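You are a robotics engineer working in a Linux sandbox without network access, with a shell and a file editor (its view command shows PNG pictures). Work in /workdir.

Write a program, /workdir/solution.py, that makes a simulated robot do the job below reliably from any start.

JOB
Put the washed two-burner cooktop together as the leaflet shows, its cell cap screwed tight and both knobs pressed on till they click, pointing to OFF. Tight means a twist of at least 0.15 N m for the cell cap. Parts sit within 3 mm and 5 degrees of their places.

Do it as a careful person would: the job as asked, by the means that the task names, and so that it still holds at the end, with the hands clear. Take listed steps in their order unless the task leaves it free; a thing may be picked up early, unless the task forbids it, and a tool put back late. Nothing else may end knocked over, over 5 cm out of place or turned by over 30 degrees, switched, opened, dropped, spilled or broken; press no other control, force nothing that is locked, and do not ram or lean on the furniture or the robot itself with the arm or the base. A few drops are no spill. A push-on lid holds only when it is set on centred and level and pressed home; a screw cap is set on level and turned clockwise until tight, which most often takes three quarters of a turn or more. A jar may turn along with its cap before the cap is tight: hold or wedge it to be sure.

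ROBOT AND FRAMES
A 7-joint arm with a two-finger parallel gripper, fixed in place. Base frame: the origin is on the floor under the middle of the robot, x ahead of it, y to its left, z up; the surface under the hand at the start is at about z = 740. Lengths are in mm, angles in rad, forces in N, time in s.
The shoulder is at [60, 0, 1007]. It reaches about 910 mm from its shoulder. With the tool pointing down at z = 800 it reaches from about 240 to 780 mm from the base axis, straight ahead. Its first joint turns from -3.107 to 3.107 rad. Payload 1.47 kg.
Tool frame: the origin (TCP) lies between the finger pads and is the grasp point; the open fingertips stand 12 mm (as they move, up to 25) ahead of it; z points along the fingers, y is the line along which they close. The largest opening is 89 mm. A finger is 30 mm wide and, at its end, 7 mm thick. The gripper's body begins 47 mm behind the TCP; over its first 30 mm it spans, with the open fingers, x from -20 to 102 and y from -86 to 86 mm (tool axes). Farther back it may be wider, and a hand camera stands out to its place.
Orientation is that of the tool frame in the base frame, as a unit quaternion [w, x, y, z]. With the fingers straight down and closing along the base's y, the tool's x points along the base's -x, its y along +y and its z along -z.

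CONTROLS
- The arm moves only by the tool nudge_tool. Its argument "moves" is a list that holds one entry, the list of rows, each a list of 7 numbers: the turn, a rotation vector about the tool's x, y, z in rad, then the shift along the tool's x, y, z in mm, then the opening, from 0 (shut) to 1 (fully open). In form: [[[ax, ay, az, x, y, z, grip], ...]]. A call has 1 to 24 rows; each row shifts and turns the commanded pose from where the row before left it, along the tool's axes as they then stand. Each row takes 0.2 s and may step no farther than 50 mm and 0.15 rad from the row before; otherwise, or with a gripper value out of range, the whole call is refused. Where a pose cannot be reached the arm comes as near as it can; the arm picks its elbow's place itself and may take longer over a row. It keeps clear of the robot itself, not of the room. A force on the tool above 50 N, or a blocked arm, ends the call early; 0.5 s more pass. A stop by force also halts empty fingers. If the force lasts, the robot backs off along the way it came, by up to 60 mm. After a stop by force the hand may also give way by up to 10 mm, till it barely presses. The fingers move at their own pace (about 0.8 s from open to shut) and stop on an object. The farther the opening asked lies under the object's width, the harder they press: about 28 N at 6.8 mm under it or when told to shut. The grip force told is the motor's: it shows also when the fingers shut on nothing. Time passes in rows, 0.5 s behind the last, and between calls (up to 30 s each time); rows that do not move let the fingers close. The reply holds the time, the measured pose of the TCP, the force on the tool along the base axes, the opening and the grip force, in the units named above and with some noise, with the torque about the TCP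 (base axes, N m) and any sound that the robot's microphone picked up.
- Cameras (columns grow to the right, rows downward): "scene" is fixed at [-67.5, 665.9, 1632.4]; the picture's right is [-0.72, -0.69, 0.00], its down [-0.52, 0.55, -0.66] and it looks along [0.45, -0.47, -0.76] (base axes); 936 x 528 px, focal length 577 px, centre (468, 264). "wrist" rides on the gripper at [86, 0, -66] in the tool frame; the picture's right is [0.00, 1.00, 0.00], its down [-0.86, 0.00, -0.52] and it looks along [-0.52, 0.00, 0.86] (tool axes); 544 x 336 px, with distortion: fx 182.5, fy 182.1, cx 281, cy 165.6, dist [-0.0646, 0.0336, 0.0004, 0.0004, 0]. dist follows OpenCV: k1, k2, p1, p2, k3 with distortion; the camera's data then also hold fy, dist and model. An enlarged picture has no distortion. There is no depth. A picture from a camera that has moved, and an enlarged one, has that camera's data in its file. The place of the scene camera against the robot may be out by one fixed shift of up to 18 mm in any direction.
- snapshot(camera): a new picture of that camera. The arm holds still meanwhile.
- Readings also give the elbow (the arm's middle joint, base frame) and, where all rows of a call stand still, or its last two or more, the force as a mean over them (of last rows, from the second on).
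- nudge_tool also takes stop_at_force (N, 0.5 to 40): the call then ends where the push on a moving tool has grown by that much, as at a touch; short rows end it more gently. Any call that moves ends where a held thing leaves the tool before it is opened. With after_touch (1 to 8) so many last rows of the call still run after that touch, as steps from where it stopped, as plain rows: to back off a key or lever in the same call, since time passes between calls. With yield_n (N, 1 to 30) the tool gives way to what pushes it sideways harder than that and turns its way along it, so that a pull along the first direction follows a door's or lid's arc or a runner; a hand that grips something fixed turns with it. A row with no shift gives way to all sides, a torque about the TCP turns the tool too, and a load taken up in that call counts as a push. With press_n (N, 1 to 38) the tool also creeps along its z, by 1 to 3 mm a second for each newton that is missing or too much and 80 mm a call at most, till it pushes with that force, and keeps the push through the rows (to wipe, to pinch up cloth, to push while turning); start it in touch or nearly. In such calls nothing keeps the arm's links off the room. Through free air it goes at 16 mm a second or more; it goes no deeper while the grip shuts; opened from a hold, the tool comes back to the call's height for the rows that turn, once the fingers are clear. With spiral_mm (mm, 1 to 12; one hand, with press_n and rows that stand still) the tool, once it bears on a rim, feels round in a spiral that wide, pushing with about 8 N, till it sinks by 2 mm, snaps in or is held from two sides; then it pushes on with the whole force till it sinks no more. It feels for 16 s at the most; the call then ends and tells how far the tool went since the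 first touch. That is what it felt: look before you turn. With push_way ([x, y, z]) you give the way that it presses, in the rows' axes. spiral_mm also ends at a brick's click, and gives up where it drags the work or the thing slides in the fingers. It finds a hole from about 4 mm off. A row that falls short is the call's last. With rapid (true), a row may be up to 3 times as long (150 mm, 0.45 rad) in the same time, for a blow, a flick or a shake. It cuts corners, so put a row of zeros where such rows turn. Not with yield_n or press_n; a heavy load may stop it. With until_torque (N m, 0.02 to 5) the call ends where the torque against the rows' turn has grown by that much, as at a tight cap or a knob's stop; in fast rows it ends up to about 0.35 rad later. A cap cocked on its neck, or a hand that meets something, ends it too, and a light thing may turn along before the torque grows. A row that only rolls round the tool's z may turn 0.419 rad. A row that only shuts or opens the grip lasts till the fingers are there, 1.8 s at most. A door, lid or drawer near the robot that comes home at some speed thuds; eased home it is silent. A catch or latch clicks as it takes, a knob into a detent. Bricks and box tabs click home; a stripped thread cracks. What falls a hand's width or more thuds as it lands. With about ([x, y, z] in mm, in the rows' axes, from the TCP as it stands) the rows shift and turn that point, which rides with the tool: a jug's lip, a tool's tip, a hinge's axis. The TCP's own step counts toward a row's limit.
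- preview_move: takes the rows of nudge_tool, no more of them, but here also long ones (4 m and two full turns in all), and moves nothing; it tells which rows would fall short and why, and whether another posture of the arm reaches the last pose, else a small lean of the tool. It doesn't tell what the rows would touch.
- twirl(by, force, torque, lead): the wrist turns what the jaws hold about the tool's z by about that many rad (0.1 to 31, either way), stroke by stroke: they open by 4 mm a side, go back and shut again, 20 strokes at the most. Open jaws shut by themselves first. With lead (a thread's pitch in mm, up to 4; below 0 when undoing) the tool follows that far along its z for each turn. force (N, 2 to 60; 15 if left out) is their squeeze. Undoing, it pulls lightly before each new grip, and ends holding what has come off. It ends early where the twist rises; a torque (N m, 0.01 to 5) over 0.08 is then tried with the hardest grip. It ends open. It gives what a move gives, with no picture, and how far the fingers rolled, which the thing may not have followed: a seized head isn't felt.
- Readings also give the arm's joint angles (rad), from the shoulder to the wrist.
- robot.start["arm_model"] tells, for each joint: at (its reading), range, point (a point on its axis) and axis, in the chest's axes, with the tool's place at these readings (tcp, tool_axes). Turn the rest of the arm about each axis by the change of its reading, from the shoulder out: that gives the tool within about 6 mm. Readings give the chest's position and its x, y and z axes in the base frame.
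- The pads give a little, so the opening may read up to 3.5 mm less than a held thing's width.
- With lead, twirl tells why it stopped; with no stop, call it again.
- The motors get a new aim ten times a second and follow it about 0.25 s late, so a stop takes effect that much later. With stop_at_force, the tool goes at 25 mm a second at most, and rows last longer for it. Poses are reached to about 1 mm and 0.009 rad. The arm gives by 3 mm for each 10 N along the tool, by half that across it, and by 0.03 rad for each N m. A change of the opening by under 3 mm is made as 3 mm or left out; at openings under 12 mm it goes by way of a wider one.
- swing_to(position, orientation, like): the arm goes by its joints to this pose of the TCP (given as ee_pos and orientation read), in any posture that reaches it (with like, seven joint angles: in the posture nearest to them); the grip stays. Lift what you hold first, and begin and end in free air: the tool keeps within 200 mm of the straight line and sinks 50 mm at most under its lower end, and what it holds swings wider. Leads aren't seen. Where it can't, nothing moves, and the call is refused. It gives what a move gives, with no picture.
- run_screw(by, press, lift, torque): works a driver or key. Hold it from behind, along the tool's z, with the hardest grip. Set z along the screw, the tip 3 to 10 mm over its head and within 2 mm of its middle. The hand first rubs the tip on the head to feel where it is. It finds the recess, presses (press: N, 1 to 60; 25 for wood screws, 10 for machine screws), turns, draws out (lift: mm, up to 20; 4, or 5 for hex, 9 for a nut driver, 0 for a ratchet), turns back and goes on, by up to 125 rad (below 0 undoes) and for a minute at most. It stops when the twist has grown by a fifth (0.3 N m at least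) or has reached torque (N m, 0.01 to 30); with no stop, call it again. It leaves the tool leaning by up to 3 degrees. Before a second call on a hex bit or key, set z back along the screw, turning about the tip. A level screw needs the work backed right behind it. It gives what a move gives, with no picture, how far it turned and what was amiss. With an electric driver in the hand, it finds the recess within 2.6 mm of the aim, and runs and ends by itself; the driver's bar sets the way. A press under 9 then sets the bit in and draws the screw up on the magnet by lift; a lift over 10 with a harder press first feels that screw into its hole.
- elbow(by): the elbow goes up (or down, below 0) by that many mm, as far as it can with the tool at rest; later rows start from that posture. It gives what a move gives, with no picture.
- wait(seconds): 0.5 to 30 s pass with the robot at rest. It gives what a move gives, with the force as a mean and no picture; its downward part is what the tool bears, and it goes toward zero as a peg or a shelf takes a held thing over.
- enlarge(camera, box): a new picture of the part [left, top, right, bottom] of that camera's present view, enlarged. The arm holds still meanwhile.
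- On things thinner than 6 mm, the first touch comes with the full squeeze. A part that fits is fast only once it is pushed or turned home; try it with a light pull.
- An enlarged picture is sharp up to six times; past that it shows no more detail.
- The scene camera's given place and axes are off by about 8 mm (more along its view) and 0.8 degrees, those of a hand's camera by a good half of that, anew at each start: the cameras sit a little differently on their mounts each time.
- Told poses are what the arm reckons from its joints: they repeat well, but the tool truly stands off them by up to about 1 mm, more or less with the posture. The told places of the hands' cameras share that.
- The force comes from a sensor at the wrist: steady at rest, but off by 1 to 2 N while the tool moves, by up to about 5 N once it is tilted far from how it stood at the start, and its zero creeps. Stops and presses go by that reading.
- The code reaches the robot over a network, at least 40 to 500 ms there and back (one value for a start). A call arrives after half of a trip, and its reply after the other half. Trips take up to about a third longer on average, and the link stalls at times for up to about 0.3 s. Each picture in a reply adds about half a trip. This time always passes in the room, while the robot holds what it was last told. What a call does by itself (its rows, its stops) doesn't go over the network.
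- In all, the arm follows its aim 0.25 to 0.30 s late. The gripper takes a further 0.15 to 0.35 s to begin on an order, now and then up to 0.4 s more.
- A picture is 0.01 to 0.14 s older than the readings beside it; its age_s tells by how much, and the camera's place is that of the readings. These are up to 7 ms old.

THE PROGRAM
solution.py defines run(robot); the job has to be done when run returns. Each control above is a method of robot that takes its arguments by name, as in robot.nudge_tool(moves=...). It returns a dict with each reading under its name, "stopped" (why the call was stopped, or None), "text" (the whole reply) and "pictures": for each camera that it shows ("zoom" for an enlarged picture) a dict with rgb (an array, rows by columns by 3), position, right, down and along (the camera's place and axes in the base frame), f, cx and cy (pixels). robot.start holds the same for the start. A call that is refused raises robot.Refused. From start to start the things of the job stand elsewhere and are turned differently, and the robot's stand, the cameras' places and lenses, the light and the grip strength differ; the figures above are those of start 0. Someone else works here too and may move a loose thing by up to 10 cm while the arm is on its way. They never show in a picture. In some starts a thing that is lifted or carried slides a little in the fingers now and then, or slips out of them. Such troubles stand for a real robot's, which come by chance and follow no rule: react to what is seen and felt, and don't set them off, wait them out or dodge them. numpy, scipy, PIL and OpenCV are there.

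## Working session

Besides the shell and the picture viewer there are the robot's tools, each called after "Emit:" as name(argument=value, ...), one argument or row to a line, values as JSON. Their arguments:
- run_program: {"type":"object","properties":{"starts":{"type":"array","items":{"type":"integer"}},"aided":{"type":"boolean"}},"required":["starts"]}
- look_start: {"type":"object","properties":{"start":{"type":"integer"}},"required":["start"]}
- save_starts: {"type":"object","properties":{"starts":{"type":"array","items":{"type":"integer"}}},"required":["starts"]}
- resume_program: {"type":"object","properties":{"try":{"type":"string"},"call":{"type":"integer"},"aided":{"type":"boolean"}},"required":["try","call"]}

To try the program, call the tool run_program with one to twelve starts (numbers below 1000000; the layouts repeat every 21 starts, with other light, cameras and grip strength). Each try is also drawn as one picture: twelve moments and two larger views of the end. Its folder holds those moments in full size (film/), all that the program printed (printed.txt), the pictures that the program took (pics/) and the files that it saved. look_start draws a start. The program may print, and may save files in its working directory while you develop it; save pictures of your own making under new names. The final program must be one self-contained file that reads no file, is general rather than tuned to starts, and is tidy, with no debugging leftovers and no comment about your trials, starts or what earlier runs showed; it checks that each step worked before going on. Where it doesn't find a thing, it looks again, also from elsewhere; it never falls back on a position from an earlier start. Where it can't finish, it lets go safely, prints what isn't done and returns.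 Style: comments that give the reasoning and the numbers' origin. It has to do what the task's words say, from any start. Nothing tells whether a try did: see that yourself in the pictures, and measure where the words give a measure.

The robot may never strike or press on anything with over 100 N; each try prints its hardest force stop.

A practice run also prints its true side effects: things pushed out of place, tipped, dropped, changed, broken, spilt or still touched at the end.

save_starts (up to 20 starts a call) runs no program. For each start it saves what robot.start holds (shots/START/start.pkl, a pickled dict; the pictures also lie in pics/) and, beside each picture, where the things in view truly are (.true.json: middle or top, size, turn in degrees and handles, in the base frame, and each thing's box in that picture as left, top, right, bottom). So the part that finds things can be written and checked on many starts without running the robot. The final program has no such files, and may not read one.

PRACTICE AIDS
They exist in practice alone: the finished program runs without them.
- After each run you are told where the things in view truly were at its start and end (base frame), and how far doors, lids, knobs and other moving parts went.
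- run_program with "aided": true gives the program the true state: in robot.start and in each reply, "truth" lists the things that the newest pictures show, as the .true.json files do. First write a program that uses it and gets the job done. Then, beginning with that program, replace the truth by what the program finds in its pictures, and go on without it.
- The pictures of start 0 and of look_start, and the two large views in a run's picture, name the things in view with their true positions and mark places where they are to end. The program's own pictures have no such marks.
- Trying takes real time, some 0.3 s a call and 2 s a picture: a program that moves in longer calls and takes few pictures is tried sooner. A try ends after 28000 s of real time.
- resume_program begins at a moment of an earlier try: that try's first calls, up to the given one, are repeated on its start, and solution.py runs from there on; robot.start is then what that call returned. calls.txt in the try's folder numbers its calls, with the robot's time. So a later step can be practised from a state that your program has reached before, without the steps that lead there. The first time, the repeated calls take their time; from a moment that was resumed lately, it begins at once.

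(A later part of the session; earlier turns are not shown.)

Emit:
run_program(
  starts=[1,2,4,6,7,8,9,11,12,13,14,5],
)

```text
start 1: the program ran to its end; ended at 364 s after 188 calls; force stops 0; side effects: none; picture: runs/013_start1/film.png
truly, at the start (base frame, mm): drip ring middle [622.0, 407.0, 748.0], turned -178.0 degrees; large burner cup middle [310.0, 5.0, 756.0], turned -177.0 degrees; large flame ring middle [253.0, 94.0, 748.0], turned -160.0 degrees; large flame cover middle [306.0, -301.0, 747.0], turned -91.0 degrees; pot stand middle [375.0, 439.0, 773.0], turned -67.0 degrees; drip ring middle [627.0, -428.0, 748.0], turned 73.0 degrees; small burner cup middle [293.0, -90.0, 756.0], turned 70.0 degrees; small flame ring middle [303.0, -195.0, 748.0], turned 92.0 degrees; small flame cover middle [247.0, 237.0, 747.0], turned 150.0 degrees; pot stand middle [379.0, -446.0, 773.0], turned 2.0 degrees; igniter cell middle [478.0, 630.0, 765.0], turned -10.0 degrees; control knob middle [580.0, 535.0, 753.0], turned 178.0 degrees; control knob middle [533.0, -599.0, 753.0], turned 71.0 degrees; cell cap middle [337.0, -580.0, 751.0], turned -21.0 degrees; two-burner cooktop middle [515.0, -15.0, 786.0], turned -90.0 degrees
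truly, at the end (base frame, mm): drip ring middle [531.0, 151.0, 823.0], turned 166.0 degrees; large burner cup middle [313.0, -57.0, 756.0], turned 165.0 degrees; large flame ring middle [253.0, 94.0, 748.0], turned -160.0 degrees; large flame cover middle [306.0, -301.0, 747.0], turned -91.0 degrees; pot stand middle [375.0, 439.0, 773.0], turned -67.0 degrees; drip ring middle [531.0, -150.0, 823.0], turned 96.0 degrees; small burner cup middle [274.0, -128.0, 756.0], turned 12.0 degrees; small flame ring middle [303.0, -195.0, 748.0], turned 92.0 degrees; small flame cover middle [247.0, 237.0, 747.0], turned 150.0 degrees; pot stand middle [379.0, -446.0, 773.0], turned 2.0 degrees; control knob middle [580.0, 535.0, 753.0], turned 178.0 degrees; control knob middle [533.0, -599.0, 753.0], turned 71.0 degrees; cell cap middle [610.0, 0.0, 826.0], turned 48.0 degrees
Stopped: row 1 steps farther than a row can; nothing moved. Not done: large cup on the large socket, small cup on the small socket, large ring on the large socket, small ring on the small socket, large cover on the large socket, small cover on the small socket, pot stand on the large socket, pot stand on the small socket, knob on the left spindle, knob on the right spindle.

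start 2: the program ran to its end; ended at 697 s after 413 calls; force stops 0; side effects: none; picture: runs/013_start2/film.png
truly, at the start (base frame, mm): drip ring middle [645.0, 413.0, 748.0], turned 165.0 degrees; large burner cup middle [218.0, -8.0, 756.0], turned -180.0 degrees; large flame ring middle [309.0, 220.0, 748.0], turned 142.0 degrees; large flame cover middle [269.0, -209.0, 747.0], turned -176.0 degrees; pot stand middle [331.0, 423.0, 773.0], turned -42.0 degrees; drip ring middle [587.0, -458.0, 748.0], turned 171.0 degrees; small burner cup middle [312.0, 127.0, 756.0], turned 110.0 degrees; small flame ring middle [311.0, 6.0, 748.0], turned 26.0 degrees; small flame cover middle [213.0, 169.0, 747.0], turned 62.0 degrees; pot stand middle [356.0, -445.0, 773.0], turned -41.0 degrees; igniter cell middle [251.0, 632.0, 765.0], turned 46.0 degrees; control knob middle [336.0, 452.0, 753.0], turned -118.0 degrees; control knob middle [514.0, -622.0, 753.0], turned 77.0 degrees; cell cap middle [255.0, -614.0, 751.0], turned 159.0 degrees; two-burner cooktop middle [515.0, -15.0, 786.0], turned -90.0 degrees
truly, at the end (base frame, mm): drip ring middle [530.0, 150.0, 823.0], turned 149.0 degrees; large burner cup middle [531.0, 150.0, 833.0], turned -156.0 degrees; large flame ring middle [531.0, 151.0, 851.0], turned 97.0 degrees; large flame cover middle [530.0, 151.0, 861.0], turned -95.0 degrees; pot stand middle [529.0, 150.0, 848.0], turned -90.0 degrees; drip ring middle [531.0, -150.0, 823.0], turned -166.0 degrees; small burner cup middle [531.0, -150.0, 833.0], turned 71.0 degrees; small flame ring middle [531.0, -150.0, 851.0], turned -2.0 degrees; small flame cover middle [531.0, -150.0, 861.0], turned 0.0 degrees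; pot stand middle [531.0, -150.0, 848.0], turned 0.0 degrees; control knob middle [407.0, 40.0, 829.0], turned -91.0 degrees; control knob middle [407.0, -40.0, 829.0], turned -90.0 degrees; cell cap middle [610.0, 0.0, 826.0], turned -130.0 degrees; two-burner cooktop middle [515.0, -15.0, 786.0], turned -90.0 degrees
The cooktop is put together.

start 4: the program ran to its end; ended at 425 s after 237 calls; force stops 0; side effects: none; picture: runs/013_start4/film.png
truly, at the start (base frame, mm): drip ring middle [746.0, 414.0, 748.0], turned 70.0 degrees; large burner cup middle [285.0, 38.0, 756.0], turned -147.0 degrees; large flame ring middle [207.0, 143.0, 748.0], turned 180.0 degrees; large flame cover middle [310.0, -244.0, 747.0], turned -112.0 degrees; pot stand middle [389.0, 451.0, 773.0], turned -91.0 degrees; drip ring middle [676.0, -457.0, 748.0], turned 134.0 degrees; small burner cup middle [257.0, -90.0, 756.0], turned -117.0 degrees; small flame ring middle [200.0, -169.0, 748.0], turned 79.0 degrees; small flame cover middle [317.0, 295.0, 747.0], turned -71.0 degrees; pot stand middle [329.0, -452.0, 773.0], turned -47.0 degrees; igniter cell middle [274.0, 600.0, 765.0], turned -175.0 degrees; control knob middle [352.0, 617.0, 753.0], turned -123.0 degrees; control knob middle [397.0, -634.0, 753.0], turned 20.0 degrees; cell cap middle [256.0, -643.0, 751.0], turned 91.0 degrees; two-burner cooktop middle [515.0, -15.0, 786.0], turned -90.0 degrees
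truly, at the end (base frame, mm): drip ring middle [766.0, 367.0, 748.0], turned 70.0 degrees; large burner cup middle [285.0, 38.0, 756.0], turned -147.0 degrees; large flame ring middle [207.0, 143.0, 748.0], turned 180.0 degrees; large flame cover middle [310.0, -244.0, 747.0], turned -112.0 degrees; pot stand middle [389.0, 451.0, 773.0], turned -91.0 degrees; drip ring middle [531.0, 150.0, 823.0], turned -169.0 degrees; small burner cup middle [257.0, -90.0, 756.0], turned -117.0 degrees; small flame ring middle [200.0, -169.0, 748.0], turned 79.0 degrees; small flame cover middle [317.0, 295.0, 747.0], turned -71.0 degrees; pot stand middle [329.0, -452.0, 773.0], turned -47.0 degrees; control knob middle [352.0, 617.0, 753.0], turned -123.0 degrees; control knob middle [397.0, -634.0, 753.0], turned 20.0 degrees; cell cap middle [610.0, 0.0, 826.0], turned 165.0 degrees; two-burner cooktop middle [515.0, -15.0, 786.0], turned -90.0 degrees; leaflet middle [797.0, -19.0, 873.0], turned -92.0 degrees
Stopped: the drip ring is not where it was. Not done: drip ring on the large socket, drip ring on the small socket, large cup on the large socket, small cup on the small socket, large ring on the large socket, small ring on the small socket, large cover on the large socket, small cover on the small socket, pot stand on the large socket, pot stand on the small socket, knob on the left spindle, knob on the right spindle.

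start 6: the program ran to its end; ended at 176 s after 89 calls; force stops 0; side effects: none; picture: runs/013_start6/film.png
truly, at the start (base frame, mm): drip ring middle [667.0, 468.0, 748.0], turned -122.0 degrees; large burner cup middle [335.0, -65.0, 756.0], turned -139.0 degrees; large flame ring middle [354.0, 154.0, 748.0], turned -78.0 degrees; large flame cover middle [291.0, -276.0, 747.0], turned -109.0 degrees; pot stand middle [390.0, 430.0, 773.0], turned -45.0 degrees; drip ring middle [697.0, -491.0, 748.0], turned 103.0 degrees; small burner cup middle [308.0, 48.0, 756.0], turned -57.0 degrees; small flame ring middle [352.0, -163.0, 748.0], turned 95.0 degrees; small flame cover middle [354.0, 271.0, 747.0], turned -90.0 degrees; pot stand middle [386.0, -452.0, 773.0], turned 151.0 degrees; igniter cell middle [467.0, 626.0, 765.0], turned 55.0 degrees; control knob middle [395.0, 615.0, 753.0], turned -101.0 degrees; control knob middle [549.0, -413.0, 753.0], turned -103.0 degrees; cell cap middle [433.0, -617.0, 751.0], turned -83.0 degrees; two-burner cooktop middle [565.0, -15.0, 786.0], turned -90.0 degrees
truly, at the end (base frame, mm): drip ring middle [667.0, 468.0, 748.0], turned -122.0 degrees; large burner cup middle [335.0, -65.0, 756.0], turned -139.0 degrees; large flame ring middle [354.0, 154.0, 748.0], turned -78.0 degrees; large flame cover middle [291.0, -276.0, 747.0], turned -109.0 degrees; pot stand middle [390.0, 430.0, 773.0], turned -45.0 degrees; drip ring middle [697.0, -491.0, 748.0], turned 103.0 degrees; small burner cup middle [308.0, 48.0, 756.0], turned -57.0 degrees; small flame ring middle [352.0, -163.0, 748.0], turned 95.0 degrees; small flame cover middle [354.0, 271.0, 747.0], turned -90.0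 degrees; pot stand middle [386.0, -452.0, 773.0], turned 151.0 degrees; igniter cell middle [640.0, 368.0, 753.0], turned 86.0 degrees; control knob middle [395.0, 615.0, 753.0], turned -101.0 degrees; control knob middle [549.0, -413.0, 753.0], turned -103.0 degrees; cell cap middle [433.0, -617.0, 751.0], turned -83.0 degrees
Stopped: row 1 steps farther than a row can; nothing moved. Not done: cell on the holder, cap on the holder, drip ring on the large socket, drip ring on the small socket, large cup on the large socket, small cup on the small socket, large ring on the large socket, small ring on the small socket, large cover on the large socket, small cover on the small socket, pot stand on the large socket, pot stand on the small socket, knob on the left spindle, knob on the right spindle.

start 7: the program ran to its end; ended at 632 s after 340 calls; force stops 0; side effects: none; picture: runs/013_start7/film.png
truly, at the start (base frame, mm): drip ring middle [731.0, 412.0, 748.0], turned -90.0 degrees; large burner cup middle [282.0, -145.0, 756.0], turned 46.0 degrees; large flame ring middle [300.0, 180.0, 748.0], turned -52.0 degrees; large flame cover middle [272.0, -261.0, 747.0], turned 104.0 degrees; pot stand middle [350.0, 437.0, 773.0], turned 62.0 degrees; drip ring middle [693.0, -434.0, 748.0], turned 11.0 degrees; small burner cup middle [325.0, 86.0, 756.0], turned 118.0 degrees; small flame ring middle [299.0, -3.0, 748.0], turned -176.0 degrees; small flame cover middle [270.0, 272.0, 747.0], turned 167.0 degrees; pot stand middle [318.0, -434.0, 773.0], turned -79.0 degrees; igniter cell middle [323.0, 600.0, 765.0], turned 145.0 degrees; control knob middle [535.0, 482.0, 753.0], turned -79.0 degrees; control knob middle [538.0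, -350.0, 753.0], turned -43.0 degrees; cell cap middle [304.0, -642.0, 751.0], turned -68.0 degrees; two-burner cooktop middle [515.0, -15.0, 786.0], turned -90.0 degrees
truly, at the end (base frame, mm): drip ring middle [530.0, 150.0, 823.0], turned -106.0 degrees; large burner cup middle [530.0, 150.0, 833.0], turned -165.0 degrees; large flame ring middle [529.0, 151.0, 851.0], turned 177.0 degrees; large flame cover middle [530.0, 150.0, 861.0], turned 173.0 degrees; pot stand middle [529.0, 150.0, 848.0], turned 90.0 degrees; drip ring middle [530.0, -151.0, 823.0], turned -6.0 degrees; small burner cup middle [530.0, -149.0, 833.0], turned 74.0 degrees; small flame ring middle [530.0, -149.0, 851.0], turned 172.0 degrees; small flame cover middle [529.0, -149.0, 861.0], turned 82.0 degrees; pot stand middle [560.0, -340.0, 814.0], turned -42.0 degrees; control knob middle [535.0, 482.0, 753.0], turned -79.0 degrees; control knob middle [538.0, -350.0, 753.0], turned -43.0 degrees; cell cap middle [610.0, 0.0, 826.0], turned 10.0 degrees
Stopped: row 1 steps farther than a row can; nothing moved. Not done: pot stand on the small socket, knob on the left spindle, knob on the right spindle.

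start 8: the program ran to its end; ended at 565 s after 306 calls; force stops 0; side effects: none; picture: runs/013_start8/film.png
truly, at the start (base frame, mm): drip ring middle [734.0, 449.0, 748.0], turned -147.0 degrees; large burner cup middle [305.0, -20.0, 756.0], turned 66.0 degrees; large flame ring middle [224.0, 157.0, 748.0], turned 175.0 degrees; large flame cover middle [306.0, -271.0, 747.0], turned -88.0 degrees; pot stand middle [377.0, 439.0, 773.0], turned -46.0 degrees; drip ring middle [597.0, -534.0, 748.0], turned -122.0 degrees; small burner cup middle [290.0, 74.0, 756.0], turned -110.0 degrees; small flame ring middle [281.0, -127.0, 748.0], turned 39.0 degrees; small flame cover middle [313.0, 235.0, 747.0], turned -49.0 degrees; pot stand middle [351.0, -456.0, 773.0], turned 148.0 degrees; igniter cell middle [209.0, 598.0, 765.0], turned 57.0 degrees; control knob middle [524.0, 633.0, 753.0], turned 28.0 degrees; control knob middle [410.0, -622.0, 753.0], turned 57.0 degrees; cell cap middle [251.0, -639.0, 751.0], turned -27.0 degrees; two-burner cooktop middle [515.0, -15.0, 786.0], turned -90.0 degrees
truly, at the end (base frame, mm): drip ring middle [531.0, 150.0, 823.0], turned -163.0 degrees; large burner cup middle [305.0, -20.0, 756.0], turned 66.0 degrees; large flame ring middle [224.0, 157.0, 748.0], turned 175.0 degrees; large flame cover middle [306.0, -271.0, 747.0], turned -88.0 degrees; pot stand middle [378.0, 439.0, 773.0], turned -46.0 degrees; drip ring middle [298.0, 544.0, 757.0], turned -15.0 degrees; small burner cup middle [290.0, 74.0, 756.0], turned -110.0 degrees; small flame ring middle [281.0, -127.0, 748.0], turned 39.0 degrees; small flame cover middle [313.0, 235.0, 747.0], turned -49.0 degrees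; pot stand middle [351.0, -456.0, 773.0], turned 148.0 degrees; control knob middle [524.0, 633.0, 753.0], turned 28.0 degrees; cell cap middle [610.0, 0.0, 826.0], turned 42.0 degrees; two-burner cooktop middle [515.0, -15.0, 786.0], turned -90.0 degrees
Stopped: the drip ring is not where it was. Not done: drip ring on the large socket, drip ring on the small socket, large cup on the large socket, small cup on the small socket, large ring on the large socket, small ring on the small socket, large cover on the large socket, small cover on the small socket, pot stand on the large socket, pot stand on the small socket, knob on the left spindle, knob on the right spindle.

start 9: the program ran to its end; ended at 379 s after 206 calls; force stops 0; side effects: none; picture: runs/013_start9/film.png
truly, at the start (base frame, mm): drip ring middle [673.0, 504.0, 748.0], turned -71.0 degrees; large burner cup middle [298.0, 25.0, 756.0], turned -62.0 degrees; large flame ring middle [215.0, 129.0, 748.0], turned 96.0 degrees; large flame cover middle [248.0, -159.0, 747.0], turned -100.0 degrees; pot stand middle [329.0, 588.0, 773.0], turned 6.0 degrees; drip ring middle [716.0, -370.0, 748.0], turned -72.0 degrees; small burner cup middle [302.0, 151.0, 756.0], turned -134.0 degrees; small flame ring middle [238.0, -80.0, 748.0], turned 71.0 degrees; small flame cover middle [225.0, 295.0, 747.0], turned -134.0 degrees; pot stand middle [358.0, -348.0, 773.0], turned -152.0 degrees; igniter cell middle [503.0, 460.0, 765.0], turned -7.0 degrees; control knob middle [269.0, 733.0, 753.0], turned -77.0 degrees; control knob middle [479.0, -516.0, 753.0], turned 172.0 degrees; cell cap middle [395.0, -539.0, 751.0], turned -58.0 degrees; two-burner cooktop middle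 [515.0, 85.0, 786.0], turned -90.0 degrees
truly, at the end (base frame, mm): drip ring middle [530.0, 250.0, 823.0], turned -88.0 degrees; large burner cup middle [298.0, 25.0, 756.0], turned -62.0 degrees; large flame ring middle [215.0, 129.0, 748.0], turned 96.0 degrees; large flame cover middle [248.0, -159.0, 747.0], turned -100.0 degrees; pot stand middle [329.0, 588.0, 773.0], turned 6.0 degrees; drip ring middle [531.0, 250.0, 835.0], turned -16.0 degrees; small burner cup middle [302.0, 151.0, 756.0], turned -134.0 degrees; small flame ring middle [238.0, -80.0, 748.0], turned 71.0 degrees; small flame cover middle [225.0, 295.0, 747.0], turned -134.0 degrees; pot stand middle [358.0, -348.0, 773.0], turned -152.0 degrees; control knob middle [269.0, 733.0, 753.0], turned -77.0 degrees; control knob middle [479.0, -516.0, 753.0], turned 172.0 degrees; cell cap middle [610.0, 100.0, 826.0], turned 31.0 degrees; two-burner cooktop middle [515.0, 85.0, 786.0], turned -90.0 degrees; leaflet middle [833.0, 38.0, 873.0], turned -86.0 degrees
Stopped: the drip ring cannot be brought to its place as it is held. Not done: drip ring on the large socket, drip ring on the small socket, large cup on the large socket, small cup on the small socket, large ring on the large socket, small ring on the small socket, large cover on the large socket, small cover on the small socket, pot stand on the large socket, pot stand on the small socket, knob on the left spindle, knob on the right spindle.

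start 11: the program ran to its end; ended at 700 s after 400 calls; force stops 0; side effects: none; picture: runs/013_start11/film.png
truly, at the start (base frame, mm): drip ring middle [600.0, 417.0, 748.0], turned -88.0 degrees; large burner cup middle [289.0, -44.0, 756.0], turned -107.0 degrees; large flame ring middle [276.0, 60.0, 748.0], turned -87.0 degrees; large flame cover middle [263.0, -222.0, 747.0], turned 46.0 degrees; pot stand middle [355.0, 415.0, 773.0], turned 174.0 degrees; drip ring middle [772.0, -350.0, 748.0], turned -3.0 degrees; small burner cup middle [240.0, 270.0, 756.0], turned 0.0 degrees; small flame ring middle [254.0, -129.0, 748.0], turned 94.0 degrees; small flame cover middle [304.0, 194.0, 747.0], turned -59.0 degrees; pot stand middle [387.0, -427.0, 773.0], turned -62.0 degrees; igniter cell middle [287.0, 662.0, 765.0], turned 90.0 degrees; control knob middle [308.0, 557.0, 753.0], turned -115.0 degrees; control knob middle [408.0, -591.0, 753.0], turned -41.0 degrees; cell cap middle [285.0, -649.0, 751.0], turned -2.0 degrees; two-burner cooktop middle [515.0, -15.0, 786.0], turned -90.0 degrees
truly, at the end (base frame, mm): drip ring middle [530.0, 151.0, 823.0], turned -105.0 degrees; large burner cup middle [530.0, 151.0, 833.0], turned -61.0 degrees; large flame ring middle [530.0, 151.0, 851.0], turned -19.0 degrees; large flame cover middle [530.0, 151.0, 861.0], turned 114.0 degrees; pot stand middle [531.0, 150.0, 848.0], turned -180.0 degrees; drip ring middle [531.0, -149.0, 823.0], turned -20.0 degrees; small flame ring middle [530.0, -149.0, 851.0], turned 105.0 degrees; small flame cover middle [531.0, -150.0, 861.0], turned 113.0 degrees; pot stand middle [530.0, -150.0, 848.0], turned -90.0 degrees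; control knob middle [407.0, 40.0, 829.0], turned -91.0 degrees; control knob middle [407.0, -40.0, 829.0], turned -90.0 degrees; cell cap middle [610.0, 0.0, 826.0], turned 67.0 degrees; two-burner cooktop middle [515.0, -15.0, 786.0], turned -90.0 degrees
The cooktop is put together.

start 12: the program ran to its end; ended at 727 s after 398 calls; force stops 0; side effects: none; picture: runs/013_start12/film.png
truly, at the start (base frame, mm): drip ring middle [728.0, 460.0, 748.0], turned 134.0 degrees; large burner cup middle [310.0, -60.0, 756.0], turned -107.0 degrees; large flame ring middle [305.0, 69.0, 748.0], turned 162.0 degrees; large flame cover middle [257.0, -278.0, 747.0], turned -40.0 degrees; pot stand middle [365.0, 418.0, 773.0], turned -37.0 degrees; drip ring middle [560.0, -409.0, 748.0], turned -90.0 degrees; small burner cup middle [281.0, 169.0, 756.0], turned -42.0 degrees; small flame ring middle [298.0, -157.0, 748.0], turned -55.0 degrees; small flame cover middle [269.0, 252.0, 747.0], turned 18.0 degrees; pot stand middle [300.0, -447.0, 773.0], turned -18.0 degrees; igniter cell middle [225.0, 600.0, 765.0], turned 135.0 degrees; control knob middle [422.0, 607.0, 753.0], turned -98.0 degrees; control knob middle [595.0, -576.0, 753.0], turned -163.0 degrees; cell cap middle [464.0, -580.0, 751.0], turned 55.0 degrees; two-burner cooktop middle [515.0, -15.0, 786.0], turned -90.0 degrees
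truly, at the end (base frame, mm): drip ring middle [530.0, 150.0, 823.0], turned 119.0 degrees; large burner cup middle [530.0, 150.0, 833.0], turned -72.0 degrees; large flame ring middle [530.0, 151.0, 851.0], turned 20.0 degrees; large flame cover middle [530.0, 151.0, 861.0], turned 29.0 degrees; pot stand middle [530.0, 150.0, 848.0], turned -90.0 degrees; drip ring middle [531.0, -151.0, 823.0], turned -66.0 degrees; small burner cup middle [530.0, -150.0, 833.0], turned -93.0 degrees; small flame ring middle [531.0, -150.0, 851.0], turned 90.0 degrees; small flame cover middle [531.0, -150.0, 861.0], turned -44.0 degrees; pot stand middle [530.0, -150.0, 848.0], turned 0.0 degrees; control knob middle [407.0, 40.0, 829.0], turned -90.0 degrees; control knob middle [407.0, -40.0, 829.0], turned -89.0 degrees; cell cap middle [610.0, 0.0, 826.0], turned 113.0 degrees; two-burner cooktop middle [515.0, -15.0, 786.0], turned -90.0 degrees
The cooktop is put together.

start 13: the program ran to its end; ended at 725 s after 395 calls; force stops 0; side effects: none; picture: runs/013_start13/film.png
truly, at the start (base frame, mm): drip ring middle [696.0, 422.0, 748.0], turned -59.0 degrees; large burner cup middle [315.0, 17.0, 756.0], turned -12.0 degrees; large flame ring middle [250.0, 261.0, 748.0], turned -92.0 degrees; large flame cover middle [248.0, -187.0, 747.0], turned 98.0 degrees; pot stand middle [349.0, 450.0, 773.0], turned -33.0 degrees; drip ring middle [678.0, -442.0, 748.0], turned 110.0 degrees; small burner cup middle [230.0, -11.0, 756.0], turned 60.0 degrees; small flame ring middle [309.0, -92.0, 748.0], turned -156.0 degrees; small flame cover middle [241.0, 132.0, 747.0], turned -106.0 degrees; pot stand middle [386.0, -431.0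, 773.0], turned -38.0 degrees; igniter cell middle [326.0, 622.0, 765.0], turned -62.0 degrees; control knob middle [520.0, 572.0, 753.0], turned 7.0 degrees; control knob middle [367.0, -636.0, 753.0], turned -26.0 degrees; cell cap middle [275.0, -634.0, 751.0], turned -16.0 degrees; two-burner cooktop middle [515.0, -15.0, 786.0], turned -90.0 degrees
truly, at the end (base frame, mm): drip ring middle [531.0, 151.0, 823.0], turned -75.0 degrees; large burner cup middle [530.0, 150.0, 833.0], turned 10.0 degrees; large flame ring middle [530.0, 150.0, 851.0], turned -131.0 degrees; large flame cover middle [530.0, 150.0, 861.0], turned 155.0 degrees; pot stand middle [529.0, 150.0, 848.0], turned 0.0 degrees; drip ring middle [531.0, -149.0, 823.0], turned 133.0 degrees; small burner cup middle [530.0, -150.0, 833.0], turned 44.0 degrees; small flame ring middle [530.0, -150.0, 851.0], turned -7.0 degrees; small flame cover middle [531.0, -150.0, 861.0], turned -157.0 degrees; pot stand middle [531.0, -150.0, 848.0], turned 0.0 degrees; control knob middle [407.0, 40.0, 829.0], turned -90.0 degrees; control knob middle [407.0, -40.0, 829.0], turned -90.0 degrees; cell cap middle [610.0, 0.0, 826.0], turned 55.0 degrees; two-burner cooktop middle [515.0, -15.0, 786.0], turned -90.0 degrees
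The cooktop is put together.

start 14: the program ran to its end; ended at 814 s after 415 calls; force stops 0; side effects: none; picture: runs/013_start14/film.png
truly, at the start (base frame, mm): drip ring middle [567.0, 412.0, 748.0], turned -179.0 degrees; large burner cup middle [319.0, 27.0, 756.0], turned 111.0 degrees; large flame ring middle [299.0, 222.0, 748.0], turned -69.0 degrees; large flame cover middle [317.0, -227.0, 747.0], turned -94.0 degrees; pot stand middle [332.0, 421.0, 773.0], turned -44.0 degrees; drip ring middle [631.0, -442.0, 748.0], turned -67.0 degrees; small burner cup middle [207.0, -27.0, 756.0], turned 104.0 degrees; small flame ring middle [297.0, -141.0, 748.0], turned -32.0 degrees; small flame cover middle [300.0, 124.0, 747.0], turned -43.0 degrees; pot stand middle [333.0, -441.0, 773.0], turned -46.0 degrees; igniter cell middle [265.0, 602.0, 765.0], turned -176.0 degrees; control knob middle [507.0, 608.0, 753.0], turned 164.0 degrees; control knob middle [575.0, -607.0, 753.0], turned 47.0 degrees; cell cap middle [351.0, -610.0, 751.0], turned -97.0 degrees
truly, at the end (base frame, mm): drip ring middle [530.0, 151.0, 823.0], turned 164.0 degrees; large burner cup middle [530.0, 150.0, 833.0], turned 111.0 degrees; large flame ring middle [530.0, 150.0, 851.0], turned 149.0 degrees; large flame cover middle [530.0, 150.0, 861.0], turned 77.0 degrees; pot stand middle [531.0, 151.0, 848.0], turned -90.0 degrees; drip ring middle [531.0, -150.0, 823.0], turned -44.0 degrees; small burner cup middle [531.0, -150.0, 833.0], turned 99.0 degrees; small flame ring middle [531.0, -150.0, 851.0], turned 105.0 degrees; small flame cover middle [531.0, -150.0, 861.0], turned 140.0 degrees; pot stand middle [529.0, -151.0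, 848.0], turned 0.0 degrees; control knob middle [407.0, 40.0, 829.0], turned -90.0 degrees; control knob middle [407.0, -40.0, 829.0], turned -90.0 degrees; cell cap middle [610.0, 0.0, 826.0], turned -26.0 degrees; two-burner cooktop middle [515.0, -15.0, 786.0], turned -90.0 degrees
The cooktop is put together.

start 5: the program ran to its end; ended at 654 s after 374 calls; force stops 0; side effects: none; picture: runs/013_start5/film.png
truly, at the start (base frame, mm): drip ring middle [638.0, 333.0, 748.0], turned -64.0 degrees; large burner cup middle [291.0, -221.0, 756.0], turned 15.0 degrees; large flame ring middle [300.0, 44.0, 748.0], turned 86.0 degrees; large flame cover middle [498.0, -460.0, 747.0], turned 90.0 degrees; pot stand middle [308.0, 468.0, 773.0], turned 88.0 degrees; drip ring middle [710.0, -527.0, 748.0], turned -171.0 degrees; small burner cup middle [287.0, -300.0, 756.0], turned 18.0 degrees; small flame ring middle [230.0, -47.0, 748.0], turned 175.0 degrees; small flame cover middle [319.0, 172.0, 747.0], turned 116.0 degrees; pot stand middle [297.0, -584.0, 773.0], turned 6.0 degrees; igniter cell middle [458.0, 543.0, 765.0], turned 89.0 degrees; control knob middle [338.0, 323.0, 753.0], turned -91.0 degrees; control knob middle [328.0, -433.0, 753.0], turned -140.0 degrees; cell cap middle [373.0, -725.0, 751.0], turned -114.0 degrees
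truly, at the end (base frame, mm): drip ring middle [531.0, 51.0, 823.0], turned -92.0 degrees; large burner cup middle [530.0, 50.0, 833.0], turned 164.0 degrees; large flame ring middle [531.0, 50.0, 851.0], turned -56.0 degrees; large flame cover middle [531.0, 51.0, 861.0], turned 159.0 degrees; pot stand middle [530.0, 50.0, 848.0], turned 90.0 degrees; drip ring middle [530.0, -250.0, 823.0], turned -160.0 degrees; small burner cup middle [530.0, -250.0, 833.0], turned 41.0 degrees; small flame ring middle [530.0, -250.0, 851.0], turned 159.0 degrees; small flame cover middle [530.0, -251.0, 861.0], turned -49.0 degrees; pot stand middle [529.0, -250.0, 848.0], turned 0.0 degrees; control knob middle [407.0, -140.0, 829.0], turned -90.0 degrees; control knob middle [407.0, -60.0, 829.0], turned -90.0 degrees; cell cap middle [610.0, -100.0, 826.0], turned -57.0 degrees; two-burner cooktop middle [515.0, -115.0, 786.0], turned -90.0 degrees
The cooktop is put together.
```

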